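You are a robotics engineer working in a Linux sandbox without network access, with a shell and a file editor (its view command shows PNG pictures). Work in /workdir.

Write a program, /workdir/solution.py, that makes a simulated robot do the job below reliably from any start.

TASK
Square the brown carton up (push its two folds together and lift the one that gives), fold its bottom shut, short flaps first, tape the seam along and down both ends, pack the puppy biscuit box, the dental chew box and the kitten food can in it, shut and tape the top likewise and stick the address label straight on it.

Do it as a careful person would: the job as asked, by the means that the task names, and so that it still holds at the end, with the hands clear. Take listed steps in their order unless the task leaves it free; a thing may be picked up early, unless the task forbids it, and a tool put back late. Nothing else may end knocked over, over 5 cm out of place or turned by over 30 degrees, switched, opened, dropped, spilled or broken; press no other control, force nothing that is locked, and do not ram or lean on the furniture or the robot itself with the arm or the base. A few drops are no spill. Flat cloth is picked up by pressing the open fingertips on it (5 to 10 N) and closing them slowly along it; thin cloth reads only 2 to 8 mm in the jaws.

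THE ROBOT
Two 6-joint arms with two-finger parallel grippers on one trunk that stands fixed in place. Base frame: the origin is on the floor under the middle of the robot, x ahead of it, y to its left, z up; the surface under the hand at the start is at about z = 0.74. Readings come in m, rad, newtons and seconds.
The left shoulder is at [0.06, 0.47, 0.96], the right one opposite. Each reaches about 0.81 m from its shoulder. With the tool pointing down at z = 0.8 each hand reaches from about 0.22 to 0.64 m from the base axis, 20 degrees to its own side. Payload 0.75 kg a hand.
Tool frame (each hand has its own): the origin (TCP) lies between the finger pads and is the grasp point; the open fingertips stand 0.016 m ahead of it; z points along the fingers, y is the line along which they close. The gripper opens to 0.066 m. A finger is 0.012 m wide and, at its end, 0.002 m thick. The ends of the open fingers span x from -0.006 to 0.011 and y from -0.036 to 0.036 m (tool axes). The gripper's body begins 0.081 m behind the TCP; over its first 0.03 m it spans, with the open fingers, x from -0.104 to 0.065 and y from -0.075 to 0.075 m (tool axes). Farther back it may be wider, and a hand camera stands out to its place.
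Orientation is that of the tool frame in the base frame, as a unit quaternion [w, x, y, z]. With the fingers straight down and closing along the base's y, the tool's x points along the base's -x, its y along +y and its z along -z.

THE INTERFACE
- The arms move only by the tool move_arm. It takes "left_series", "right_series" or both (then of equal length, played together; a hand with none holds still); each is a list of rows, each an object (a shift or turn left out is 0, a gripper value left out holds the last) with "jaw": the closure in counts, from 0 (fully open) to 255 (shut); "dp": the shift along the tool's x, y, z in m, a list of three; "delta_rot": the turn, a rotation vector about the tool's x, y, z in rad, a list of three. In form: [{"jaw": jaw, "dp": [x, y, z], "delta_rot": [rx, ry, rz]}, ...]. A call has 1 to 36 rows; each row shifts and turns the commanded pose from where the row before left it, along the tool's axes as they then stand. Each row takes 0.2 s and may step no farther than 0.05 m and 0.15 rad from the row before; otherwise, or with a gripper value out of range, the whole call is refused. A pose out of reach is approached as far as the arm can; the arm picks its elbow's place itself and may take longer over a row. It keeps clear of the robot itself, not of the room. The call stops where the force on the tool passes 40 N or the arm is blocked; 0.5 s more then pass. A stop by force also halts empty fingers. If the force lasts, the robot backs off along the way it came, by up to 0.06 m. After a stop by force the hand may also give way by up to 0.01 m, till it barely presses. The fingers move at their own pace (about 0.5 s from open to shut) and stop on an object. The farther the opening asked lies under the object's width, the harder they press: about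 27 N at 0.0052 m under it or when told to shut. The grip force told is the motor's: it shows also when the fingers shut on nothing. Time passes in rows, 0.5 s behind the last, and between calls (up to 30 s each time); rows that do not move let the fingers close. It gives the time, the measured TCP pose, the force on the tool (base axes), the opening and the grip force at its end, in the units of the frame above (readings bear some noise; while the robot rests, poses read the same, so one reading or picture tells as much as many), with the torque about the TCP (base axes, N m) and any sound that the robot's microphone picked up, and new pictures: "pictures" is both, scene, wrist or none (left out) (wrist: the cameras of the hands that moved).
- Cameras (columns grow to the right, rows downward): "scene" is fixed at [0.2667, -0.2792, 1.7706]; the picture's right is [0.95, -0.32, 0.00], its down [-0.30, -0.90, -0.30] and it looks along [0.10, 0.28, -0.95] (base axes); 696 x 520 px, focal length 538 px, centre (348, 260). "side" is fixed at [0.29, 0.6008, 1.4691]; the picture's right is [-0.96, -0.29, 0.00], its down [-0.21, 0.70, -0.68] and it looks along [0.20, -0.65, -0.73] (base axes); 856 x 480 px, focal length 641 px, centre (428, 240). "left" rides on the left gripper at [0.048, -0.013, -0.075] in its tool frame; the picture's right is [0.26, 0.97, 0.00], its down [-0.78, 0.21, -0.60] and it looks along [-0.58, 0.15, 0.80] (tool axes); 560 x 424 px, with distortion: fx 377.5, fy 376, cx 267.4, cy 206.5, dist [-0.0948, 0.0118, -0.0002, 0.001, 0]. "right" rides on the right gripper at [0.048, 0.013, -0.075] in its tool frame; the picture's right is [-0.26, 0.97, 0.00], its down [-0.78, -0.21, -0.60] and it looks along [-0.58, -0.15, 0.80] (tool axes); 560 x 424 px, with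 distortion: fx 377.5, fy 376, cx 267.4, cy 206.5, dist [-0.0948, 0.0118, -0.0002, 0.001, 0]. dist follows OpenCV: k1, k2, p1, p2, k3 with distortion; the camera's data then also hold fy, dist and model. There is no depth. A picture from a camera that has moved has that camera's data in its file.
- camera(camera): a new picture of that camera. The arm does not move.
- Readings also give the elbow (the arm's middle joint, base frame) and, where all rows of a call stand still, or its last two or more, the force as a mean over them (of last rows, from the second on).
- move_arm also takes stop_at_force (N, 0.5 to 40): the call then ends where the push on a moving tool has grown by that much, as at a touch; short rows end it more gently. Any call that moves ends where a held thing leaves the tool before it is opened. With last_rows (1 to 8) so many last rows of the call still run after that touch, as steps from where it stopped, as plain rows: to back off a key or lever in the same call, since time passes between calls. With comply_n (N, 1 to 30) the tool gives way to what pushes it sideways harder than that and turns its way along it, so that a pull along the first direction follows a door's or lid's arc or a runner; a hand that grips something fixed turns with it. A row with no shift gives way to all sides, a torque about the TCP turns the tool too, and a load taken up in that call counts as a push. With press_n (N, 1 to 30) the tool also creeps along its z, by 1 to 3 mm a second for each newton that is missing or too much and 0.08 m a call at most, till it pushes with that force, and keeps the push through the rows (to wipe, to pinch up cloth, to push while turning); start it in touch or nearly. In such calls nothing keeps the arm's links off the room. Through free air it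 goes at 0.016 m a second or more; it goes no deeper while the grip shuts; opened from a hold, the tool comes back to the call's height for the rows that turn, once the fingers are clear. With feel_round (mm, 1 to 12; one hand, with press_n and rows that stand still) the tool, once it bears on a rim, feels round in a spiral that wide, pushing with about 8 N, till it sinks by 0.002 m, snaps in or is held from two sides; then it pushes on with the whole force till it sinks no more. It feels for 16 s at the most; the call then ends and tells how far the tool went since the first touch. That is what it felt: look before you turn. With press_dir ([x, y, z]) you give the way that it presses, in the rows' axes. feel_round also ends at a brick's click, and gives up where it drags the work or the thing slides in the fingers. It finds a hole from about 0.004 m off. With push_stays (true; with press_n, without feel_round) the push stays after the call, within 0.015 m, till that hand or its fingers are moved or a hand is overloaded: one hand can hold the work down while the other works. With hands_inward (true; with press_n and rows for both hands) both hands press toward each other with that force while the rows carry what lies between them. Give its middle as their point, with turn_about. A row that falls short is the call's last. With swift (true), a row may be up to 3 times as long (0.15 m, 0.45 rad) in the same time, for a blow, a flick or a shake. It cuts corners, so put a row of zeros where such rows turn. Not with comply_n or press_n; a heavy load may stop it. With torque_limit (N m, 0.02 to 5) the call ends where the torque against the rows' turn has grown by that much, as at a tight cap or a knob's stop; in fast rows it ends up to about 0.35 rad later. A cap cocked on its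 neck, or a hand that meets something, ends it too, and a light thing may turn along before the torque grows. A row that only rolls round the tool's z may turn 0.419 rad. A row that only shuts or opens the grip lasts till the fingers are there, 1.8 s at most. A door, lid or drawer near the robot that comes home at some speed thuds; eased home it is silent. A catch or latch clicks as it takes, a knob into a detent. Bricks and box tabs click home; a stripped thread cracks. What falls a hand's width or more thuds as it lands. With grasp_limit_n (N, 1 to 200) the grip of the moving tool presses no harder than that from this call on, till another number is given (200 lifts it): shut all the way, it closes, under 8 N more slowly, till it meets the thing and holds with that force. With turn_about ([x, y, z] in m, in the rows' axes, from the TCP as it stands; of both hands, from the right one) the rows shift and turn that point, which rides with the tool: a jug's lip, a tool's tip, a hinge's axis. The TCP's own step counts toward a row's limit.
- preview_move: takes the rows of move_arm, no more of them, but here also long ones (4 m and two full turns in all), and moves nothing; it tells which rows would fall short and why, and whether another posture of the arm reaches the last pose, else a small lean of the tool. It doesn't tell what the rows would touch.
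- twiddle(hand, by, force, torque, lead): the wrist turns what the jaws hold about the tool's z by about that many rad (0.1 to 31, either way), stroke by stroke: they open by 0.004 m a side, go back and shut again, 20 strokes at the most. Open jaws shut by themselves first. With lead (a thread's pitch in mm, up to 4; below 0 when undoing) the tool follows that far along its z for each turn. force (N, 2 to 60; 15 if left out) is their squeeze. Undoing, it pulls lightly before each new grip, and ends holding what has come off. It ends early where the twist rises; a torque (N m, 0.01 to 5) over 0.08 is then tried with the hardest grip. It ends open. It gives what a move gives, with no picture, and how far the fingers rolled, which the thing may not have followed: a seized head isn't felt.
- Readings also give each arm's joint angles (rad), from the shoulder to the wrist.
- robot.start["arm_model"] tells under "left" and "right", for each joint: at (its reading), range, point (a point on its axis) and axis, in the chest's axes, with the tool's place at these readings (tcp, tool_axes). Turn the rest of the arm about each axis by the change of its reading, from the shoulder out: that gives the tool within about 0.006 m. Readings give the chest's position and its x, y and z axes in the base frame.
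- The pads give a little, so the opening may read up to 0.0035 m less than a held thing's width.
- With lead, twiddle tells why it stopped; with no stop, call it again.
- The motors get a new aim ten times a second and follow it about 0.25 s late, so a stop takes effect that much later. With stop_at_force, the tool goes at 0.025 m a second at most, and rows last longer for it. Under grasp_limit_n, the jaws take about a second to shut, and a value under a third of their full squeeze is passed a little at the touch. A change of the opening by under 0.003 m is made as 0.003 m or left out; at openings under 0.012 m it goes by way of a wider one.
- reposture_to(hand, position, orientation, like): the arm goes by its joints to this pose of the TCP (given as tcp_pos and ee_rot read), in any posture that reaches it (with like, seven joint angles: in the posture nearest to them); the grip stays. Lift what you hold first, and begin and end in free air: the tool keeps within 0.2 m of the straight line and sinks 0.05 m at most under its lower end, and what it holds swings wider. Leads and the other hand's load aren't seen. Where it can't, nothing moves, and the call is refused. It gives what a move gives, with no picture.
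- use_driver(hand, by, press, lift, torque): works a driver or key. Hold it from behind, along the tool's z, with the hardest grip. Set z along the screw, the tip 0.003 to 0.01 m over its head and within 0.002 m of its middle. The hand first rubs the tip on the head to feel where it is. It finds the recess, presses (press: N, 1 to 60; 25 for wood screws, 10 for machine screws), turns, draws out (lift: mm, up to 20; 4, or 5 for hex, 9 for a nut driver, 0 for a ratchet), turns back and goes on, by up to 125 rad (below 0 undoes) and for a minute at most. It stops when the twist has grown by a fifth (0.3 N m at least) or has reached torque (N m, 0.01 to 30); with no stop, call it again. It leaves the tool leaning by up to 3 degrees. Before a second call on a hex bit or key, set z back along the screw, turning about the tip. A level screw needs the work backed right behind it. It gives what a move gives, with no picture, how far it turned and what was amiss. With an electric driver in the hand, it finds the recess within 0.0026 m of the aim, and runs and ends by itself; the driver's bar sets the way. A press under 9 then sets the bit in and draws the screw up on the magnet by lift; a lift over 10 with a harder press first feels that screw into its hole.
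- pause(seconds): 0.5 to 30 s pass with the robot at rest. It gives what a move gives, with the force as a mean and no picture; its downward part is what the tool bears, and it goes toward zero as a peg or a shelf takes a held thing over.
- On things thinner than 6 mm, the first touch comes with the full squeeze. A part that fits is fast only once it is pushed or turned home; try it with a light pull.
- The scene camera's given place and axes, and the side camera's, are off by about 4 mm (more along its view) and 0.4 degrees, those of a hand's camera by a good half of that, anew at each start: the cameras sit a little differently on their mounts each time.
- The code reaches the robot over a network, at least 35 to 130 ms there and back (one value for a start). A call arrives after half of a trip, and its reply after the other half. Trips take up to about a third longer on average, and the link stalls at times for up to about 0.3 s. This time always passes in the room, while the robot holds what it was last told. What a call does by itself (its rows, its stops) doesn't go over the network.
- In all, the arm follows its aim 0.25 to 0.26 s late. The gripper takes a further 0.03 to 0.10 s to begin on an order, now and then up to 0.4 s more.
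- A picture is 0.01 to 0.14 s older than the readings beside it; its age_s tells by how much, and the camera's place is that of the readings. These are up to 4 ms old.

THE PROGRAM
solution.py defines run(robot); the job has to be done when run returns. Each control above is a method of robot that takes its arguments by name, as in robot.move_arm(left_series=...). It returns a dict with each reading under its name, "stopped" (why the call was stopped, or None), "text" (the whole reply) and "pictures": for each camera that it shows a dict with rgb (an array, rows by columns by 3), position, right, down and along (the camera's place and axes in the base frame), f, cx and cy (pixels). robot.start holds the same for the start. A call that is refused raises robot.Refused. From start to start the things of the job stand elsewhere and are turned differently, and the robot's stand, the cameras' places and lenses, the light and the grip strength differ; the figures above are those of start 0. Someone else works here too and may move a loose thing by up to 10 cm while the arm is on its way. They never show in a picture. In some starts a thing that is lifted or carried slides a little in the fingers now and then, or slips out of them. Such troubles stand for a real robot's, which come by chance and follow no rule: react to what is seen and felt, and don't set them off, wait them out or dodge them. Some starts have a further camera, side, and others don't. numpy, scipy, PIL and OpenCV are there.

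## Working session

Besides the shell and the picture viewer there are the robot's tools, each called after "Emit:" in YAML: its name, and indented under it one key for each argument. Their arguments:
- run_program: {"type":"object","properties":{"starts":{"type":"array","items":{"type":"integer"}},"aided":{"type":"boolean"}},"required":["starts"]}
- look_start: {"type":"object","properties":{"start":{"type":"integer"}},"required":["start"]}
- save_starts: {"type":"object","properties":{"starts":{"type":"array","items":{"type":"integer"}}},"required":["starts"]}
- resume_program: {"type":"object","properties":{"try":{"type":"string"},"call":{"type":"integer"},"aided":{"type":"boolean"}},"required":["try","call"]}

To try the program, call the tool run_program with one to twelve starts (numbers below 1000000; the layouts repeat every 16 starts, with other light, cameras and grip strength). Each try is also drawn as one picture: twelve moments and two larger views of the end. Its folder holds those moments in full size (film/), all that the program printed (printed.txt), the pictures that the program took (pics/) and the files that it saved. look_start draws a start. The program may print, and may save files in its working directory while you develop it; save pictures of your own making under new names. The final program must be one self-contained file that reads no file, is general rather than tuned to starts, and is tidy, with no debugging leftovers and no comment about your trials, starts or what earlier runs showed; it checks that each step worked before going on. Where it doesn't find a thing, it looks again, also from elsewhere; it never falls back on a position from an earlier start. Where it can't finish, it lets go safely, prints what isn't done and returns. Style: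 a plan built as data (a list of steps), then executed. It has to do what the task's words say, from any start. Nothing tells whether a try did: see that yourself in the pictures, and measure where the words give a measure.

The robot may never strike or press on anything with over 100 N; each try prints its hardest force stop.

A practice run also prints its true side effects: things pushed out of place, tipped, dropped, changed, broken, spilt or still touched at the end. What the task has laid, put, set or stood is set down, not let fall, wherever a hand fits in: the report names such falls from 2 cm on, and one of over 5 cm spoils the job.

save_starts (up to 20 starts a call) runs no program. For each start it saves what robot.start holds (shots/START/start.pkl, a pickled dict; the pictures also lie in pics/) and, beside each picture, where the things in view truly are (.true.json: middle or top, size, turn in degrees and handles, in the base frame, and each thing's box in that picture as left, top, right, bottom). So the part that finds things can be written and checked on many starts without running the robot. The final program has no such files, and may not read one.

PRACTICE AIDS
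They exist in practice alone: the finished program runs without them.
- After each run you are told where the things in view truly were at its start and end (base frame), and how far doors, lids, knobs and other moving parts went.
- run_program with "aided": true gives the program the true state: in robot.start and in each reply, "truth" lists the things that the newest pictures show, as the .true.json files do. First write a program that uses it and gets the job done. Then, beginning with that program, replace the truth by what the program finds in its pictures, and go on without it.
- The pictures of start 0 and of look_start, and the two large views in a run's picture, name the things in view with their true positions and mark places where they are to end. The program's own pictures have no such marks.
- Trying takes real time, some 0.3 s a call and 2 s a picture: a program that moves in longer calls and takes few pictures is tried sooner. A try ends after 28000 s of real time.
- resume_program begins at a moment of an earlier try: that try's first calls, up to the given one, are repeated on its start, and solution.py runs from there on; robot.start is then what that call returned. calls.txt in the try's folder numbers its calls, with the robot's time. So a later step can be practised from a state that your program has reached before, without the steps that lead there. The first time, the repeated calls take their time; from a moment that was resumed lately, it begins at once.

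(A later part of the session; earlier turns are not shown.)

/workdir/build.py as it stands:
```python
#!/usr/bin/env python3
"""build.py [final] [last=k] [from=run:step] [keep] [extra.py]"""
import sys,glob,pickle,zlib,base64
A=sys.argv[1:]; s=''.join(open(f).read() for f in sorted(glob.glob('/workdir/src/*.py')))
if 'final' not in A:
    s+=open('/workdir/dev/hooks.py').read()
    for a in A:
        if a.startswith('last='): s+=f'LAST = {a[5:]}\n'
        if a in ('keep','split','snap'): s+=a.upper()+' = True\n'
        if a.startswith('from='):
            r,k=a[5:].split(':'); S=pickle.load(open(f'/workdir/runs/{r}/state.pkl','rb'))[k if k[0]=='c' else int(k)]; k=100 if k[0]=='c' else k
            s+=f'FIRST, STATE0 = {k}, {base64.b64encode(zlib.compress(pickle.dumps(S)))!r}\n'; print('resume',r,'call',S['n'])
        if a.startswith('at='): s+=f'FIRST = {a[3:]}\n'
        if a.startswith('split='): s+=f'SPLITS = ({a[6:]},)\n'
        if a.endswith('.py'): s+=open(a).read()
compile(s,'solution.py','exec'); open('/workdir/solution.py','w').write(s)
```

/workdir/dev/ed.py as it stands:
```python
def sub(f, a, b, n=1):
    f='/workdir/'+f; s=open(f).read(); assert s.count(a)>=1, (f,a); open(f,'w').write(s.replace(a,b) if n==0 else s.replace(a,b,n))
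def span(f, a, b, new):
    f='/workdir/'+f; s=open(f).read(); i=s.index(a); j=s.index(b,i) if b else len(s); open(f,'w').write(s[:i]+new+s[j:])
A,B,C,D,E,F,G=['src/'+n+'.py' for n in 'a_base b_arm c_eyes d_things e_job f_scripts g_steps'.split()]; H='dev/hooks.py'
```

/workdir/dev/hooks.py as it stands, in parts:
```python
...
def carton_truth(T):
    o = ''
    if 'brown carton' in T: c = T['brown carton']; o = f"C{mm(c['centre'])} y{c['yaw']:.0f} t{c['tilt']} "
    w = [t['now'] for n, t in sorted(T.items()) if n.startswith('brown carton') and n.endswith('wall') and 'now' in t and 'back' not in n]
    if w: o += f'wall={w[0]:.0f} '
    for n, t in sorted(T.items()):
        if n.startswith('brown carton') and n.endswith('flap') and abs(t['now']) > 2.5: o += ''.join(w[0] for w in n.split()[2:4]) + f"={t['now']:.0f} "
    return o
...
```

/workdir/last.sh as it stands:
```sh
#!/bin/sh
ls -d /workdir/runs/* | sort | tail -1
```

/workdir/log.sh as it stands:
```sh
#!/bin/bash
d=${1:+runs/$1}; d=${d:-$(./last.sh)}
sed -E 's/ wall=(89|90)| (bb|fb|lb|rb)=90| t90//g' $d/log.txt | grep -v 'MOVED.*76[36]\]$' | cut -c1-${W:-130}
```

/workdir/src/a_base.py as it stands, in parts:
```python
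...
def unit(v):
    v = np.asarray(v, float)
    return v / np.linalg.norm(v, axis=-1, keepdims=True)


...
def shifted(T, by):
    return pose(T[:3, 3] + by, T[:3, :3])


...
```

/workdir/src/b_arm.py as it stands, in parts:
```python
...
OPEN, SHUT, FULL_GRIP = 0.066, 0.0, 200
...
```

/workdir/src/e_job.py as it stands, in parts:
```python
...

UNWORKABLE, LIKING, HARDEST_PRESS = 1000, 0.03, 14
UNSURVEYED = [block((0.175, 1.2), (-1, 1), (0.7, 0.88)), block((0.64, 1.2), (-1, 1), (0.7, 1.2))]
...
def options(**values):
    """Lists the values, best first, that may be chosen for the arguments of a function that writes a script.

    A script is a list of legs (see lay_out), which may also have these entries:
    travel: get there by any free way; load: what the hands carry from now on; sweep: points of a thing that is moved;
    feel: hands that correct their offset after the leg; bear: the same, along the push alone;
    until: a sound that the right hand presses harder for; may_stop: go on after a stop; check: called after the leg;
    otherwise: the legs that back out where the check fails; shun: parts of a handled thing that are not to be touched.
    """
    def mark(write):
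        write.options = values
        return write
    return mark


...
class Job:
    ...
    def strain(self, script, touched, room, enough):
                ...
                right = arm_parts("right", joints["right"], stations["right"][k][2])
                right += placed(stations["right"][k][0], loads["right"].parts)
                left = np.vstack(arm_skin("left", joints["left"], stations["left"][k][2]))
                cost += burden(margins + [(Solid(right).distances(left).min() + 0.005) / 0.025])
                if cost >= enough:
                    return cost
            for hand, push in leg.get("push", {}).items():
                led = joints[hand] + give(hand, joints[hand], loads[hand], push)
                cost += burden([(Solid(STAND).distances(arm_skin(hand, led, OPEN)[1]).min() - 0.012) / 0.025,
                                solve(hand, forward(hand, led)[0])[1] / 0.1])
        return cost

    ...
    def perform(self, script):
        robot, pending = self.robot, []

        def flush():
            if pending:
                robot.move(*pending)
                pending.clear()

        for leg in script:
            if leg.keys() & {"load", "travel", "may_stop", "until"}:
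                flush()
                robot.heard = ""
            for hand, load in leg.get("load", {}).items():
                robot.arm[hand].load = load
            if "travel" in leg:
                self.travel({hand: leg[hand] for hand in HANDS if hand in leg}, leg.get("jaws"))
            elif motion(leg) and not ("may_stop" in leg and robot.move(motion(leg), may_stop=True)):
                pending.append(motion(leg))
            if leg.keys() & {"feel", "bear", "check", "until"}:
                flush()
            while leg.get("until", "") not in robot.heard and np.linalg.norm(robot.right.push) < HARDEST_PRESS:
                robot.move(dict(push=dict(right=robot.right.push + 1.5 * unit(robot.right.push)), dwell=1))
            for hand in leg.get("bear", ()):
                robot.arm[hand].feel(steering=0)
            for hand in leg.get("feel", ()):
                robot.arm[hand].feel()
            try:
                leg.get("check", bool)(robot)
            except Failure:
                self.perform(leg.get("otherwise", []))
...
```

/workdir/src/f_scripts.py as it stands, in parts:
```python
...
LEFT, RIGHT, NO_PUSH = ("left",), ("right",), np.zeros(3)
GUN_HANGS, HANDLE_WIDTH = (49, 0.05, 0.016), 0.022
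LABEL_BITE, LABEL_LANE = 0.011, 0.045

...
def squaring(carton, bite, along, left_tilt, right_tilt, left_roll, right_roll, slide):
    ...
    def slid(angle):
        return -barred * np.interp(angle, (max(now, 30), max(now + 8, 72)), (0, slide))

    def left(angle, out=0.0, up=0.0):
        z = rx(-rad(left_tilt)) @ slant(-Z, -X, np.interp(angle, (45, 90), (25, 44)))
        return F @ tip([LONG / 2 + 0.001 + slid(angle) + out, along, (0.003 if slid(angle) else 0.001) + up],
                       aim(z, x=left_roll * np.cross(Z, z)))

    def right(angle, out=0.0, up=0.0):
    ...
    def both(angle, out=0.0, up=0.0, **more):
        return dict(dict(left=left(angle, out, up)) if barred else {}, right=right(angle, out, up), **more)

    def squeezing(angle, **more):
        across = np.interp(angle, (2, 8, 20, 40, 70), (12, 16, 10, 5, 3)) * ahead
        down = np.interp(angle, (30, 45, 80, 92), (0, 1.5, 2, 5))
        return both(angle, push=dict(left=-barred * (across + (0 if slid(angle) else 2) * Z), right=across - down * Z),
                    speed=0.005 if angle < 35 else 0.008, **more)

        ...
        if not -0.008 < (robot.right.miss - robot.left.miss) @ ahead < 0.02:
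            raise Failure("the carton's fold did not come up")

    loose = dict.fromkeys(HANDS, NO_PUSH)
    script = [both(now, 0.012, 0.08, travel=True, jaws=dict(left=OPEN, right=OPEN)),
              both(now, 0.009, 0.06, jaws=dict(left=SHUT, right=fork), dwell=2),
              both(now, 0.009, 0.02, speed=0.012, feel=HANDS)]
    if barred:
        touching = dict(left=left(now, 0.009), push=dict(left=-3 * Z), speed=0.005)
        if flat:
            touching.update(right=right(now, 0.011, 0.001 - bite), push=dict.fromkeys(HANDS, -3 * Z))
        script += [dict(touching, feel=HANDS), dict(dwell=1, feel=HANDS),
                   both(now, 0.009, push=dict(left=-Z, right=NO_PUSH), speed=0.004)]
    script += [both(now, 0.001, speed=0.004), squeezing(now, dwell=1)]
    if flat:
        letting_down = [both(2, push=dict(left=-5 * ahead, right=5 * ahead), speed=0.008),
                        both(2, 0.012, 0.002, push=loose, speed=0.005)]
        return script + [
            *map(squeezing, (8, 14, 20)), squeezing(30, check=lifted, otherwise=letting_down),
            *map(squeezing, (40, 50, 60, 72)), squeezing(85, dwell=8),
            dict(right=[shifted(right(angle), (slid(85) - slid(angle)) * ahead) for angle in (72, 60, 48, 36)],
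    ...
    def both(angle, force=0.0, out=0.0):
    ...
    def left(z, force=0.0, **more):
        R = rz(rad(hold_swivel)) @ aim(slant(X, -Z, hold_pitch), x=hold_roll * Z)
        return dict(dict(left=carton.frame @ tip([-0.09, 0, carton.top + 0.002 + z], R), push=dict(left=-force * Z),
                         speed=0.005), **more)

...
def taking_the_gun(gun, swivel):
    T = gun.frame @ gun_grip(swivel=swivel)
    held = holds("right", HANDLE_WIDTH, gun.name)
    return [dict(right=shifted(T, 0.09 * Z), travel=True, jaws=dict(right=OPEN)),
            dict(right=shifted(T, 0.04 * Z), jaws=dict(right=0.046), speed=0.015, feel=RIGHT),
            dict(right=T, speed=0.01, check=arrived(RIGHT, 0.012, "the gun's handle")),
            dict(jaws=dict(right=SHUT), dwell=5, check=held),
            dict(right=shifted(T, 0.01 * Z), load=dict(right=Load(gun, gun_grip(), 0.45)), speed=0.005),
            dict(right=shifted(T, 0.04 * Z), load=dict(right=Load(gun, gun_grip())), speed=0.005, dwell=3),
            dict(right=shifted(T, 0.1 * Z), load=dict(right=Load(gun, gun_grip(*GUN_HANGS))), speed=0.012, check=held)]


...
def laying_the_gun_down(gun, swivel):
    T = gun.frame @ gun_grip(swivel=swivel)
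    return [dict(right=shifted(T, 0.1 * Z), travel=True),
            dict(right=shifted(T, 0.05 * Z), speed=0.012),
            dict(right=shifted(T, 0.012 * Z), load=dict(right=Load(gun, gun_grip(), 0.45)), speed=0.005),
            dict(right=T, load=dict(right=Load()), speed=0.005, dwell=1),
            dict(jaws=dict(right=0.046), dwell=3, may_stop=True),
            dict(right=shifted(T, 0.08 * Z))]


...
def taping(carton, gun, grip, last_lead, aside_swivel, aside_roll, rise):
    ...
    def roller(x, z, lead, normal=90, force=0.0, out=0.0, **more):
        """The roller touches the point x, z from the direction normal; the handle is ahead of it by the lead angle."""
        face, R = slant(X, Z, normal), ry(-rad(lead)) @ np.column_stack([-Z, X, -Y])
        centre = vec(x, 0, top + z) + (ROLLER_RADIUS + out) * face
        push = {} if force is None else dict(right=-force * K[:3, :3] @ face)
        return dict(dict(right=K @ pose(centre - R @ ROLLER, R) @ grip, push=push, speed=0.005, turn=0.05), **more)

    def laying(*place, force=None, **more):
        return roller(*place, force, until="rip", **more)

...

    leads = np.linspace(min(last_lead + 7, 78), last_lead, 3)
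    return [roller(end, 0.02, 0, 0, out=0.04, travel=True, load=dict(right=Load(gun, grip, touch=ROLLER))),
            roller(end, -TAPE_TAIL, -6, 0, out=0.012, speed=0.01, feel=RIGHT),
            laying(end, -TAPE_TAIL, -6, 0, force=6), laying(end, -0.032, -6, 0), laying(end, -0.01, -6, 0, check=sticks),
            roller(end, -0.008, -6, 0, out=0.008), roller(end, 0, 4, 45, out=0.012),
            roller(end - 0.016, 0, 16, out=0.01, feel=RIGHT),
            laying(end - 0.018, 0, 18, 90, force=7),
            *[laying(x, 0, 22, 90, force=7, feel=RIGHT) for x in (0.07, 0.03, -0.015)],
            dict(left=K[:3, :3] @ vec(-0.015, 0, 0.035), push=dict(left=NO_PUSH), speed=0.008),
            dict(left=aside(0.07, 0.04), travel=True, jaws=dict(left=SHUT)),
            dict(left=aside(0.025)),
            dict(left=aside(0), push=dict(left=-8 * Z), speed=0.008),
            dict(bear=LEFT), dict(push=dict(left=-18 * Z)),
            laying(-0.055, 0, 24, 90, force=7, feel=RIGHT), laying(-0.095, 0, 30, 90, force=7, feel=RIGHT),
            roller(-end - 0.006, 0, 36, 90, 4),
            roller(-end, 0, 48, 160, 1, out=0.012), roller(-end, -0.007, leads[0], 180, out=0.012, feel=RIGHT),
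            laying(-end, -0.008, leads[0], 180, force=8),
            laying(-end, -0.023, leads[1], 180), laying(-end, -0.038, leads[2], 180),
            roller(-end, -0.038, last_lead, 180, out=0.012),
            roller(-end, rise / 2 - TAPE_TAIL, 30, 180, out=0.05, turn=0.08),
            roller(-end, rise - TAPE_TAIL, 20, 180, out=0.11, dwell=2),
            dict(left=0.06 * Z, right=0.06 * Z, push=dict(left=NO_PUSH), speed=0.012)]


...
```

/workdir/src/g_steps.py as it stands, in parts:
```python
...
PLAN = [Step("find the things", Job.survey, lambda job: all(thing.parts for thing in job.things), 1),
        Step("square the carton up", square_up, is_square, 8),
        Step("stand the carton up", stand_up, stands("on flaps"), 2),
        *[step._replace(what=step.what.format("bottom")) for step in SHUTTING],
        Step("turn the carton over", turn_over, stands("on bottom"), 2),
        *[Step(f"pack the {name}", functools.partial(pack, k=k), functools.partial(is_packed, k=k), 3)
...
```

```bash
cd /workdir; cat > /tmp/e.py <<'EOF'
import sys; sys.path.insert(0,'dev')
from ed import *
sub(E,'''            if leg.keys() & {"load", "travel", "may_stop", "until"}:
''','''            if "until" in leg:
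                pending.append(dict(dwell=6))
            if leg.keys() & {"load", "travel", "may_stop", "until"}:
''')
sub(E,"robot.right.push + 1.5 * unit(robot.right.push)), dwell=1))","robot.right.push + 1.2 * unit(robot.right.push)), dwell=2))")
sub(E,"1000, 0.03, 14","1000, 0.03, 10.5")
sub(E,"[1]).min() - 0.012) / 0.025,","[1]).min() - 0.012) / 0.012,")
sub(E,"    until: a sound that the right hand presses harder for;","    until: a sound that the right hand, after a quiet moment, presses harder for;\n   ")
sub(F,"*[laying(x, 0, 22, 90, force=7, feel=RIGHT) for x in (0.07, 0.03, -0.015)]","*[roller(x, 0, 22, 90, 7, feel=RIGHT) for x in (0.07, 0.03, -0.015)]")
sub(F,"laying(-0.055, 0, 24, 90, force=7, feel=RIGHT), laying(-0.095, 0, 30, 90, force=7, feel=RIGHT),","roller(-0.055, 0, 24, 90, 7, feel=RIGHT), roller(-0.095, 0, 30, 90, 7, feel=RIGHT),")
sub(F,"leads[0], 180, force=8)","leads[0], 180, force=6.5)")
sub(F,"dict(right=shifted(T, 0.09 * Z), travel=True, jaws=dict(right=OPEN)),","dict(right=shifted(T, 0.13 * Z), travel=True, jaws=dict(right=OPEN)),")
sub(F,"            dict(right=shifted(T, 0.08 * Z))]","            dict(right=shifted(T, 0.06 * Z)), dict(right=shifted(T, 0.13 * Z), jaws=dict(right=OPEN), dwell=2)]")
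sub(F,"0.011, 0.045","0.011, 0.042")
EOF
python3 /tmp/e.py; for r in 106_start0 106_start2 106_start1; do W=200 ./log.sh $r | sed -n '/STEP 1/,/STEP 2/p' | head -32; done
```

```text
STEP 1 square the carton up [30] t=56.5
  plan squaring 0.5 along:0.035 right_tilt:15 left_roll:-1 slide:0.09
  see[33] brown carton q0.69/1 [463,-109] [90,178,0,0,0,0] err[3,3,0] 0.4 | C[460,-113,742] y-90 t0 wall=2 
   .[34] l[427,21,761] m[0,3,-2] F[0,0,2] w0 r[428,-390,776] m[-1,0,0] F[1,0,1] w40 C[460,-113,742] y-90 t0 wall=2  
   .[35] l[427,21,741] m[-1,1,0] F[-4,6,8] w0 r[428,-392,748] m[-3,0,1] F[-14,-4,20] w39 C[460,-113,742] y-90 t0 wall=2  
   .[36] l[427,21,741] m[0,0,1] F[-5,8,10] w0 r[428,-392,748] m[-3,0,1] F[-9,-1,13] w39 C[460,-113,742] y-90 t0 wall=2  
   .[37] l[427,12,741] m[-14,-22,5] F[-2,2,1] w0 r[427,-359,836] m[-2,17,3] F[1,0,-2] w40 C[447,-141,742] y-80 t0 wall=2  
   .[38] l[427,24,743] m[3,-1,4] F[2,-4,-2] w0 r[428,-393,758] m[4,1,1] F[2,0,-2] w40 C[445,-145,745] y-80 t2 wall=2  
Trouble, trying to square the carton up: the carton's fold did not come up.
   .[39] l[429,22,807] m[1,0,2] F[2,0,-2] w0 r[432,-392,819] m[-1,0,-2] F[0,1,-2] w40 C[445,-145,742] y-80 t0 wall=2  
  see[44] brown carton q0.69/1 [448,-143] [101,178,0,0,0,0] err[4,2,0] 0.7 | C[445,-145,742] y-80 t0 wall=2 
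  plan squaring 2050.6 along:-0.035 right_tilt:-15 slide:0.05
Trouble, trying to square the carton up: the arms have no room for squaring.
   .[45] l[385,-58,1013] m[-2,-1,1] F[0,-1,-3] w66 r[337,-285,1014] m[-1,0,0] F[0,-1,-3] w66 C[445,-145,742] y-80 t0 wall=2  
  see[50] brown carton q0.70/1 [448,-143] [101,178,0,0,0,0] err[4,2,0] 0.7 | C[445,-145,742] y-80 t0 wall=2 
  plan squaring 2048.8 along:-0.035 right_tilt:-15 slide:0.05
Trouble, trying to square the carton up: the arms have no room for squaring.
   .[51] l[389,-89,1008] m[-1,0,-1] F[-5,6,-2] w66 r[330,-307,1012] m[-1,2,1] F[0,1,-2] w66 C[445,-145,742] y-80 t0 wall=2  
  see[56] brown carton q0.69/1 [448,-143] [101,178,0,0,0,0] err[4,2,0] 0.7 | C[445,-145,742] y-80 t0 wall=2 
  plan squaring 2048.6 along:-0.035 right_tilt:-15 slide:0.05
Trouble, trying to square the carton up: the arms have no room for squaring.
   .[57] l[387,-88,1006] m[1,0,0] F[-4,6,-2] w66 r[331,-307,1013] m[-1,1,1] F[0,0,-1] w66 C[445,-145,742] y-80 t0 wall=2  
  see[62] brown carton q0.70/1 [448,-143] [101,178,0,0,0,0] err[4,2,0] 0.7 | C[445,-145,742] y-80 t0 wall=2 
  plan squaring 2049.0 along:-0.035 right_tilt:-15 slide:0.05
Trouble, trying to square the carton up: the arms have no room for squaring.
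   .[63] l[390,-89,1011] m[0,0,0] F[-5,6,-1] w66 r[329,-307,1013] m[-1,1,1] F[0,-1,-2] w66 C[445,-145,742] y-80 t0 wall=2  
  see[68] brown carton q0.70/1 [448,-143] [101,178,0,0,0,0] err[4,2,0] 0.7 | C[445,-145,742] y-80 t0 wall=2 
  plan squaring 2048.6 along:-0.035 right_tilt:-15 slide:0.05
Trouble, trying to square the carton up: the arms have no room for squaring.
   .[69] l[391,-89,1013] m[-1,-1,-1] F[-4,5,-2] w66 r[330,-308,1015] m[0,-2,1] F[0,1,-2] w66 C[445,-145,742] y-80 t0 wall=2  
  see[74] brown carton q0.70/1 [448,-143] [101,178,0,0,0,0] err[4,2,0] 0.7 | C[445,-145,742] y-80 t0 wall=2 
  plan squaring 2048.8 along:-0.035 right_tilt:-15 slide:0.05
STEP 1 square the carton up [30] t=55.2
  plan squaring 3.3 along:0.035 right_tilt:15 slide:0.12
  see[33] brown carton q0.51/3 [408,-155] [87,178,0,0,0,0] err[-7,-6,0] -1.4 | C[412,-149,742] y-92 t0 wall=2 
   .[34] l[381,-23,761] m[4,1,-1] F[0,0,1] w0 r[354,-433,776] m[-1,3,-1] F[1,0,1] w40 C[412,-149,742] y-92 t0 wall=2  
   .[35] l[381,-23,741] m[-6,-4,2] F[-2,2,7] w0 r[354,-435,748] m[-2,-1,1] F[-10,-1,18] w39 C[412,-149,742] y-92 t0 wall=2  
   .[36] l[381,-23,741] m[-5,-1,2] F[-2,1,1] w0 r[354,-435,748] m[-2,-1,1] F[-10,-1,16] w39 C[412,-149,742] y-92 t0 wall=2  
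   .[37] l[380,-32,741] m[-13,-18,5] F[1,-2,2] w0 r[356,-402,836] m[-1,12,3] F[0,0,0] w40 C[397,-174,742] y-87 t0 wall=2  
   .[38] l[381,-20,743] m[7,1,5] F[3,-4,-2] w0 r[354,-436,758] m[3,2,3] F[0,1,-2] w40 C[396,-175,744] y-86 t1 wall=2  
Trouble, trying to square the carton up: the carton's fold did not come up.
   .[39] l[387,-20,808] m[1,-1,2] F[1,-1,-2] w0 r[357,-434,820] m[-2,0,0] F[-1,-1,-2] w40 C[396,-175,742] y-87 t0 wall=2  
  see[44] brown carton q0.70/1 [390,-178] [93,180,0,0,0,0] err[-7,-4,-2] 0.0 | C[396,-175,742] y-87 t0 wall=2 
  plan squaring 0.6 along:0.035 right_tilt:15 left_roll:-1 slide:0.09
  see[47] brown carton q0.52/4 [390,-178] [93,179,0,0,0,0] err[-7,-4,-1] -0.3 | C[396,-175,742] y-87 t0 wall=2 
   .[48] l[348,-50,761] m[-2,0,0] F[1,-1,1] w0 r[366,-460,774] m[-2,1,0] F[0,-1,1] w40 C[396,-175,742] y-87 t0 wall=2  
   .[49] l[348,-50,741] m[-2,1,-4] F[-2,2,3] w0 r[366,-462,748] m[0,1,1] F[-6,-1,13] w39 C[396,-175,742] y-87 t0 wall=2  
   .[50] l[348,-50,741] m[-1,1,-4] F[-4,8,8] w0 r[366,-462,748] m[0,0,2] F[1,0,-1] w40 C[396,-175,742] y-87 t0 wall=2  
   .[51] l[349,-59,741] m[-12,-20,5] F[0,-1,2] w0 r[364,-429,835] m[-4,12,3] F[0,0,-2] w40 C[386,-196,742] y-80 t0 wall=2  
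   .[52] l[348,-47,743] m[2,-2,-1] F[2,-3,-2] w0 r[366,-463,756] m[-1,2,2] F[-2,0,0] w40 C[374,-201,746] y-77 t2 wall=2  
Trouble, trying to square the carton up: the carton's fold did not come up.
   .[53] l[350,-49,802] m[0,0,2] F[-1,0,-2] w0 r[365,-461,818] m[-1,0,0] F[0,0,-2] w40 C[374,-201,742] y-77 t0 wall=2  
  see[58] brown carton q0.70/1 [367,-203] [103,180,0,0,0,0] err[-8,-3,-2] -0.5 | C[374,-201,742] y-77 t0 wall=2 
  plan squaring 6642.9 along:0.035 right_tilt:15 slide:0.05
Trouble, trying to square the carton up: the arms have no room for squaring.
   .[59] l[330,-115,1013] m[-3,1,3] F[0,0,-2] w66 r[265,-345,1015] m[-1,0,1] F[0,0,-1] w66 C[374,-201,742] y-77 t0 wall=2  
  see[64] brown carton q0.70/1 [368,-204] [103,180,0,0,0,0] err[-7,-3,-2] -0.2 | C[374,-201,742] y-77 t0 wall=2 
  plan squaring 6776.2 along:0.035 right_tilt:15 slide:0.05
Trouble, trying to square the carton up: the arms have no room for squaring.
   .[65] l[327,-136,1003] m[-1,1,0] F[-4,6,-2] w66 r[250,-361,1012] m[-2,0,1] F[0,0,-2] w66 C[374,-201,742] y-77 t0 wall=2  
  see[70] brown carton q0.70/1 [368,-204] [103,180,0,0,0,0] err[-7,-3,-3] -0.2 | C[374,-201,742] y-77 t0 wall=2 
  plan squaring 6792.1 along:0.035 right_tilt:15 slide:0.05
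Trouble, trying to square the carton up: the arms have no room for squaring.
   .[71] l[328,-140,1008] m[-2,1,-2] F[-4,7,-1] w66 r[251,-360,1012] m[-2,2,1] F[0,1,-2] w66 C[374,-201,742] y-77 t0 wall=2  
STEP 1 square the carton up [30] t=55.3
  plan squaring 0.7 along:0.035 left_tilt:15 right_tilt:15 left_roll:-1 slide:0.03
  see[33] brown carton q0.64/1 [454,-108] [91,178,0,0,0,0] err[-5,5,0] 0.6 | C[460,-113,742] y-90 t0 wall=2 
   .[34] l[418,22,761] m[-2,4,-5] F[-2,2,2] w0 r[420,-388,776] m[0,0,1] F[0,0,2] w40 C[460,-113,742] y-90 t0 wall=2  
   .[35] l[418,22,741] m[1,-1,-1] F[0,1,1] w0 r[420,-390,748] m[-2,-1,-1] F[-8,-3,15] w39 C[460,-113,742] y-90 t0 wall=2  
   .[36] l[418,22,741] m[1,-1,-4] F[-1,2,6] w0 r[420,-390,748] m[-2,-1,-1] F[-13,-4,18] w39 C[460,-113,742] y-90 t0 wall=2  
   .[37] l[418,13,741] m[4,-2,-4] F[-1,11,5] w0 r[419,-357,836] m[6,-2,4] F[0,-9,1] w42 C[461,-117,742] y-90 t0 wall=31  
   .[39] l[418,-7,803] m[-1,-2,-1] F[2,-3,-2] w0 r[419,-408,902] m[3,2,2] F[-1,0,-2] w40 C[466,-144,742] y-90 t0 wall=26  
  see[44] brown carton q0.71/1 [468,-138] [90,156,0,0,0,0] err[2,5,-2] 0.3 | C[466,-144,742] y-90 t0 wall=26 
  plan squaring 0.4 along:0.035 left_tilt:15 left_roll:-1 slide:0.09
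  see[47] brown carton q0.52/4 [462,-138] [90,154,0,0,0,0] err[-3,6,0] 0.3 | C[466,-144,742] y-90 t0 wall=26 
   .[48] l[426,-8,761] m[1,2,1] F[0,1,2] w0 r[429,-400,835] m[2,0,1] F[0,0,2] w40 C[466,-144,742] y-90 t0 wall=26  
   .[49] l[426,-8,741] m[-1,4,-4] F[-5,8,9] w0 C[466,-144,742] y-90 t0 wall=26  
   .[50] l[426,-8,741] m[-1,1,-4] F[-9,12,13] w0 C[466,-144,742] y-90 t0 wall=26  
   .[53] r[428,-360,970] m[1,-1,3] F[0,1,-2] w40 C[465,-234,742] y-91 t0 wall=83  
  see[58] brown carton q0.64/1 [467,-227] [88,100,0,0,0,0] err[1,4,0] -0.6 | C[465,-234,742] y-91 t0 wall=83 
  plan squaring 0.0 
  see[61] brown carton q0.59/1 [469,-230] [90,97,0,0,0,0] err[3,5,0] 0.6 | C[465,-234,742] y-91 t0 wall=83 
   .[62] r[468,-363,929] m[0,2,1] F[0,-1,0] w40 C[465,-234,742] y-91 t0 wall=83  
   .[64] r[468,-362,970] m[0,-2,1] F[1,0,-2] w40 C[466,-237,742] y-91 t0  
  see[69] brown carton q0.67/1 [468,-237] [89,87,0,0,0,0] err[2,4,0] 0.5 | C[466,-237,742] y-91 t0 
STEP 2 stand the carton up [69] t=165.3
```

```bash
cd /workdir; cat > dev/x7.py <<'EOF'
def experiment(job):
    job.bites = itertools.cycle((0.004,))
PLAN[1] = PLAN[1]._replace(tries=1)
EOF
./build.py from=106_start0:1 last=1 split dev/x7.py; grep -n "bite" /workdir/dev/*.py /workdir/*.md 2>/dev/null | head; ls /workdir
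```

```text
resume 106_start0 call 30
/workdir/dev/x7.py:2:    job.bites = itertools.cycle((0.004,))
__pycache__
build.py
dev
exp
last.sh
log.sh
mk.sh
mont.py
old
pics
runs
shots
show.sh
solution.py
src
start0
v
```

Emit:
resume_program:
  try: "106_start0"
  call: 30
  aided: true

```text
start 0: the program ran to its end; ended at 90 s after 23 calls; force stops 0; side effects: none; picture: runs/122_start0/film.png
truly, at the start (base frame, m): brown carton middle [0.46, -0.113, 0.742], turned -90.0 degrees; puppy biscuit box middle [0.445, 0.137, 0.759], turned -86.0 degrees; brown carton inside top [0.415, -0.113, 0.828], turned -90.0 degrees; dental chew box middle [0.316, 0.192, 0.756], turned 68.0 degrees; kitten food can middle [0.369, 0.095, 0.759], turned -88.0 degrees; address label middle [0.575, 0.147, 0.815], turned -90.0 degrees; brown carton left bottom flap middle [0.37, -0.077, 0.749], turned to 0.0 degrees (shut 90.0, open 0.0); brown carton front bottom flap middle [0.366, -0.113, 0.742], turned to 0.0 degrees (shut 90.0, open 0.0); brown carton left wall middle [0.46, -0.077, 0.749], turned to 2.0 degrees (shut 90.0, open 0.0); orange ball middle [0.327, 0.301, 0.762], turned -90.0 degrees; brown carton back bottom flap middle [0.366, -0.282, 0.752], turned to 0.0 degrees (shut 90.0, open 0.0); blue ball middle [0.389, 0.301, 0.762], turned -90.0 degrees; brown carton back wall middle [0.46, -0.282, 0.752], turned to 178.0 degrees (shut 90.0, open 0.0); brown carton left top flap middle [0.55, -0.077, 0.749], turned to 0.0 degrees (shut 90.0, open 0.0); brown carton front top flap middle [0.554, -0.113, 0.742], turned to 0.0 degrees (shut 90.0, open 0.0); thumb nut middle [0.47, 0.27, 0.747], turned -90.0 degrees
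truly, at the end (base frame, m): brown carton middle [0.46, -0.113, 0.742], turned -90.0 degrees; puppy biscuit box middle [0.445, 0.137, 0.759], turned -86.0 degrees; brown carton inside top [0.415, -0.113, 0.828], turned -90.0 degrees; dental chew box middle [0.316, 0.192, 0.756], turned 68.0 degrees; kitten food can middle [0.369, 0.095, 0.759], turned -88.0 degrees; address label middle [0.575, 0.147, 0.815], turned -90.0 degrees; brown carton back bottom flap middle [0.364, -0.283, 0.752], turned to 0.0 degrees (shut 90.0, open 0.0); brown carton left bottom flap middle [0.37, -0.078, 0.749], turned to 0.0 degrees (shut 90.0, open 0.0); brown carton left wall middle [0.46, -0.078, 0.749], turned to 2.0 degrees (shut 90.0, open 0.0); brown carton front bottom flap middle [0.366, -0.113, 0.742], turned to 0.0 degrees (shut 90.0, open 0.0); brown carton back wall middle [0.458, -0.283, 0.752], turned to 178.0 degrees (shut 90.0, open 0.0); brown carton left top flap middle [0.55, -0.079, 0.749], turned to 0.0 degrees (shut 90.0, open 0.0); brown carton front top flap middle [0.553, -0.114, 0.742], turned to 0.0 degrees (shut 90.0, open 0.0); brown carton back top flap middle [0.552, -0.284, 0.752], turned to 0.0 degrees (shut 90.0, open 0.0); red tape gun middle [0.474, -0.515, 0.769], turned 5.0 degrees; label feeder middle [0.601, 0.147, 0.777], turned -90.0 degrees
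truly, parts that move: brown carton left bottom flap turns from 90 (shut) to 0 (open) degrees: 0 at the start, 0 to 0 on the way, 0 at the end; brown carton front bottom flap turns from 90 (shut) to 0 (open) degrees: 0 at the start, 0 to 0 on the way, 0 at the end; brown carton left wall turns from 90 (shut) to 0 (open) degrees: 2 at the start, 2 to 2 on the way, 2 at the end; brown carton back bottom flap turns from 90 (shut) to 0 (open) degrees: 0 at the start, 0 to 0 on the way, 0 at the end; brown carton back wall turns from 90 (shut) to 0 (open) degrees: 178 at the start, 178 to 178 on the way, 178 at the end; brown carton left top flap turns from 90 (shut) to 0 (open) degrees: 0 at the start, 0 to 0 on the way, 0 at the end; brown carton front top flap turns from 90 (shut) to 0 (open) degrees: 0 at the start, 0 to 0 on the way, 0 at the end; brown carton back top flap turns from 90 (shut) to 0 (open) degrees: 0 at the start, 0 to 0 on the way, 0 at the end
```

```bash
cd /workdir; W=170 ./log.sh
```

```text
STEP 1 square the carton up [30] t=0
  plan squaring 0.5 along:0.035 right_tilt:15 left_roll:-1 slide:0.09
  see[33] brown carton q0.73/1 [463,-109] [90,178,0,0,0,0] err[3,3,0] 0.3 | C[460,-113,742] y-90 t0 wall=2 
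   .[34] l[427,21,801] m[1,3,0] F[0,0,1] w0 r[427,-390,811] m[0,0,-1] F[1,0,2] w40 C[460,-113,742] y-90 t0 wall=2  
   .[35] l[427,21,761] m[2,3,0] F[-1,0,2] w0 r[427,-390,771] m[1,1,0] F[1,0,2] w40 C[460,-113,742] y-90 t0 wall=2  
   .[36] l[427,21,741] m[-3,-2,1] F[-5,6,9] w0 r[427,-392,748] m[-2,0,1] F[-8,-2,17] w39 C[460,-113,742] y-90 t0 wall=2  
   .[37] l[427,21,741] m[0,0,2] F[-2,2,1] w0 r[427,-392,748] m[-2,0,1] F[-10,0,16] w39 C[460,-113,742] y-90 t0 wall=2  
   .[38] l[427,21,741] m[0,0,2] F[-1,2,0] w0 r[427,-390,751] m[3,0,1] F[-1,0,-3] w40 C[460,-113,742] y-90 t0 wall=2  
   .[39] l[427,13,741] m[2,3,1] F[-3,5,4] w0 r[427,-382,751] m[4,0,1] F[0,0,-2] w40 C[460,-113,742] y-90 t0 wall=2  
   .[40] l[427,12,741] m[0,-2,1] F[-4,16,2] w0 r[427,-381,751] m[4,1,3] F[-1,-12,-3] w42 C[461,-113,742] y-90 t0 wall=2  
   .[41] l[427,12,741] m[-1,-2,0] F[-3,21,3] w0 r[427,-379,769] m[6,0,4] F[2,-16,-2] w43 C[461,-113,747] y-90 t3 wall=2  
   .[42] l[427,12,741] m[-1,-4,0] F[0,14,2] w0 r[427,-376,786] m[7,-4,4] F[0,-13,-1] w42 C[461,-114,753] y-90 t5 wall=2  
   .[43] l[427,12,741] m[-1,-4,0] F[0,10,5] w0 r[427,-370,803] m[7,-6,3] F[0,-13,-1] w42 C[461,-113,757] y-90 t7 wall=2  
   .[44] l[427,12,741] m[0,-3,1] F[-2,9,6] w0 r[426,-359,832] m[9,-13,5] F[0,-13,1] w42 C[462,-112,766] y-90 t12 wall=2  
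   .[45] l[427,12,741] m[1,-4,1] F[0,4,1] w0 r[427,-381,751] m[4,-2,2] F[-1,-5,4] w41 C[462,-115,742] y-90 t0 wall=2  
   .[46] l[427,24,743] m[3,-2,4] F[3,-4,-2] w0 r[427,-393,753] m[1,0,1] F[2,0,-2] w40 C[460,-113,742] y-90 t0 wall=2  
Trouble, trying to square the carton up: the carton's fold did not come up.
   .[47]  C[460,-113,742] y-90 t0 wall=2  
   .[48] l[430,22,797] m[1,0,3] F[0,0,-2] w0 r[428,-392,804] m[-1,0,-1] F[0,0,-2] w40 C[460,-113,742] y-90 t0 wall=2  
  see[53] brown carton q0.71/1 [462,-112] [90,178,0,0,0,0] err[3,2,1] -0.3 | C[460,-113,742] y-90 t0 wall=2 
NOT DONE square the carton up
END [53] t=89.6
```

```bash
cd /workdir; cat > /tmp/e.py <<'EOF'
import sys; sys.path.insert(0,'dev')
from ed import *
sub(F,"along, (0.003 if slid(angle) else 0.001) + up],","along, 0.003 + up],")
sub(F,"(12, 16, 10, 5, 3)) * ahead","(18, 22, 12, 5, 3)) * ahead")
sub(F,"left=-barred * (across + (0 if slid(angle) else 2) * Z), right","left=-barred * across, right")
sub(F,"touching = dict(left=left(now, 0.009), push","touching = dict(left=left(now, 0.009, -0.002), push")
sub(F,"both(now, 0.009, push=dict(left=-Z, right=NO_PUSH), speed=0.004)]","both(now, 0.009, push=loose, speed=0.004)]")
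sub(H,"o += f'wall={w[0]:.0f} '","o += f'wall={w[0]:.0f} ' if w[0] > 5 else f'wall={w[0]:.1f} '")
EOF
python3 /tmp/e.py; sed -i 's/0.004,/0.0065,/' dev/x7.py; ./build.py from=106_start0:1 last=1 split dev/x7.py
```

```text
resume 106_start0 call 30
```

Emit:
resume_program:
  try: "106_start0"
  call: 30
  aided: true

```text
start 0: the program ran to its end; ended at 100 s after 26 calls; force stops 0; side effects: none; picture: runs/123_start0/film.png
truly, at the start (base frame, m): brown carton middle [0.46, -0.113, 0.742], turned -90.0 degrees; puppy biscuit box middle [0.445, 0.137, 0.759], turned -86.0 degrees; brown carton inside top [0.415, -0.113, 0.828], turned -90.0 degrees; dental chew box middle [0.316, 0.192, 0.756], turned 68.0 degrees; kitten food can middle [0.369, 0.095, 0.759], turned -88.0 degrees; address label middle [0.575, 0.147, 0.815], turned -90.0 degrees; brown carton left bottom flap middle [0.37, -0.077, 0.749], turned to 0.0 degrees (shut 90.0, open 0.0); brown carton front bottom flap middle [0.366, -0.113, 0.742], turned to 0.0 degrees (shut 90.0, open 0.0); brown carton left wall middle [0.46, -0.077, 0.749], turned to 2.0 degrees (shut 90.0, open 0.0); orange ball middle [0.327, 0.301, 0.762], turned -90.0 degrees; brown carton back bottom flap middle [0.366, -0.282, 0.752], turned to 0.0 degrees (shut 90.0, open 0.0); blue ball middle [0.389, 0.301, 0.762], turned -90.0 degrees; brown carton back wall middle [0.46, -0.282, 0.752], turned to 178.0 degrees (shut 90.0, open 0.0); brown carton left top flap middle [0.55, -0.077, 0.749], turned to 0.0 degrees (shut 90.0, open 0.0); brown carton front top flap middle [0.554, -0.113, 0.742], turned to 0.0 degrees (shut 90.0, open 0.0); thumb nut middle [0.47, 0.27, 0.747], turned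 -90.0 degrees
truly, at the end (base frame, m): brown carton middle [0.464, -0.198, 0.742], turned -89.0 degrees; puppy biscuit box middle [0.445, 0.137, 0.759], turned -86.0 degrees; brown carton inside top [0.419, -0.199, 0.828], turned -89.0 degrees; dental chew box middle [0.316, 0.192, 0.756], turned 68.0 degrees; kitten food can middle [0.369, 0.095, 0.759], turned -88.0 degrees; address label middle [0.575, 0.147, 0.815], turned -90.0 degrees; brown carton back bottom flap middle [0.372, -0.353, 0.818], turned to 0.0 degrees (shut 90.0, open 0.0); brown carton left bottom flap middle [0.373, -0.156, 0.782], turned to 0.0 degrees (shut 90.0, open 0.0); brown carton back wall middle [0.466, -0.352, 0.818], turned to 154.9 degrees (shut 90.0, open 0.0); brown carton left wall middle [0.463, -0.154, 0.782], turned to 25.1 degrees (shut 90.0, open 0.0); brown carton right bottom flap middle [0.376, -0.397, 0.778], turned to 0.0 degrees (shut 90.0, open 0.0); brown carton left top flap middle [0.553, -0.153, 0.782], turned to 0.0 degrees (shut 90.0, open 0.0); brown carton front bottom flap middle [0.37, -0.199, 0.742], turned to 0.0 degrees (shut 90.0, open 0.0); brown carton back top flap middle [0.559, -0.351, 0.818], turned to 0.0 degrees (shut 90.0, open 0.0); brown carton front top flap middle [0.558, -0.197, 0.742], turned to 0.0 degrees (shut 90.0, open 0.0); brown carton right top flap middle [0.556, -0.395, 0.778], turned to 0.0 degrees (shut 90.0, open 0.0)
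truly, parts that move: brown carton left bottom flap turns from 90 (shut) to 0 (open) degrees: 0 at the start, 0 to 0 on the way, 0 at the end; brown carton front bottom flap turns from 90 (shut) to 0 (open) degrees: 0 at the start, 0 to 0.1 on the way, 0 at the end; brown carton left wall turns from 90 (shut) to 0 (open) degrees: 2 at the start, 2 to 85.3 on the way, 25.1 at the end; brown carton back bottom flap turns from 90 (shut) to 0 (open) degrees: 0 at the start, 0 to 0 on the way, 0 at the end; brown carton back wall turns from 90 (shut) to 0 (open) degrees: 178 at the start, 94.7 to 178 on the way, 154.9 at the end; brown carton left top flap turns from 90 (shut) to 0 (open) degrees: 0 at the start, 0 to 0 on the way, 0 at the end; brown carton front top flap turns from 90 (shut) to 0 (open) degrees: 0 at the start, 0 to 0 on the way, 0 at the end; brown carton back top flap turns from 90 (shut) to 0 (open) degrees: 0 at the start, 0 to 0 on the way, 0 at the end
```

```bash
cd /workdir; W=170 ./log.sh
```

```text
STEP 1 square the carton up [30] t=0
  plan squaring 0.4 along:0.035 right_tilt:15 left_roll:-1 slide:0.09
  see[33] brown carton q0.73/1 [463,-109] [90,178,0,0,0,0] err[3,4,0] 0.4 | C[460,-113,742] y-90 t0 wall=2.0 
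   .[34] l[427,21,803] m[0,3,-2] F[-2,2,0] w0 r[428,-390,814] m[0,0,-1] F[1,0,2] w40 C[460,-113,742] y-90 t0 wall=2.0  
   .[35] l[427,21,763] m[1,2,0] F[1,0,1] w0 r[428,-390,774] m[1,0,-1] F[1,0,2] w40 C[460,-113,742] y-90 t0 wall=2.0  
   .[36] l[427,21,741] m[-2,0,1] F[-7,8,10] w0 r[428,-392,748] m[-3,0,1] F[-8,-2,17] w39 C[460,-113,742] y-90 t0 wall=2.0  
   .[37] l[427,21,741] m[-1,-1,1] F[-4,5,8] w0 r[428,-392,748] m[-2,0,1] F[-13,-2,18] w39 C[460,-113,742] y-90 t0 wall=2.0  
   .[38] l[427,21,743] m[2,0,3] F[0,0,-1] w0 r[428,-390,754] m[3,1,0] F[-1,0,-3] w40 C[460,-113,742] y-90 t0 wall=2.0  
   .[39] l[427,13,743] m[1,0,0] F[-3,4,2] w0 r[428,-382,754] m[6,0,2] F[1,-1,-2] w40 C[460,-113,742] y-90 t0 wall=2.0  
   .[40] l[427,12,743] m[2,-3,2] F[-2,20,0] w0 r[428,-381,754] m[4,1,2] F[-1,-17,-3] w43 C[459,-113,742] y-90 t0 wall=2.1  
   .[41] l[427,12,743] m[4,-4,3] F[-4,25,1] w0 r[428,-379,771] m[7,1,4] F[2,-21,-1] w43 C[461,-114,742] y-90 t0 wall=9  
   .[42] l[427,12,743] m[4,-4,3] F[-2,18,0] w0 r[428,-376,789] m[5,-1,4] F[0,-16,0] w43 C[461,-115,742] y-90 t0 wall=15  
   .[43] l[427,12,743] m[3,-4,3] F[0,14,-1] w0 r[428,-370,806] m[6,-2,3] F[-1,-14,0] w42 C[461,-115,742] y-90 t0 wall=21  
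   .[44] l[427,12,743] m[3,-3,2] F[-1,10,0] w0 r[427,-359,834] m[6,-1,5] F[0,-9,2] w41 C[461,-114,742] y-90 t0 wall=31  
   .[45] l[427,-10,743] m[6,3,2] F[-4,11,2] w0 r[427,-364,860] m[4,2,2] F[0,-4,-1] w41 C[462,-131,742] y-91 t0 wall=39  
   .[46] l[427,-31,743] m[8,4,1] F[-4,9,2] w0 r[426,-366,883] m[3,1,2] F[0,-4,0] w41 C[466,-151,742] y-90 t0 wall=48  
   .[47] l[427,-53,743] m[10,6,1] F[-4,10,3] w0 r[426,-364,901] m[4,0,2] F[-2,-4,4] w40 C[467,-171,742] y-90 t0 wall=58  
   .[48] l[428,-78,743] m[9,6,0] F[-4,10,2] w0 r[426,-358,916] m[4,0,4] F[0,-4,2] w40 C[467,-196,742] y-90 t0 wall=70  
   .[49] l[428,-78,743] m[5,2,0] F[4,-1,-4] w0 r[426,-320,924] m[6,3,7] F[0,-2,4] w40 C[466,-199,742] y-89 t0 wall=85  
   .[50] r[427,-440,850] m[3,-1,0] F[-1,0,1] w40 C[465,-198,742] y-89 t0 wall=33  
   .[51] l[428,-68,803] m[2,-2,3] F[3,-4,-4] w0 r[428,-470,900] m[3,1,1] F[-1,0,-2] w40 C[464,-198,742] y-89 t0 wall=25  
  see[56] brown carton q0.70/1 [466,-196] [91,154,0,0,0,0] err[2,3,2] -0.3 | C[464,-198,742] y-89 t0 wall=25 
NOT DONE square the carton up
END [56] t=99.6
```

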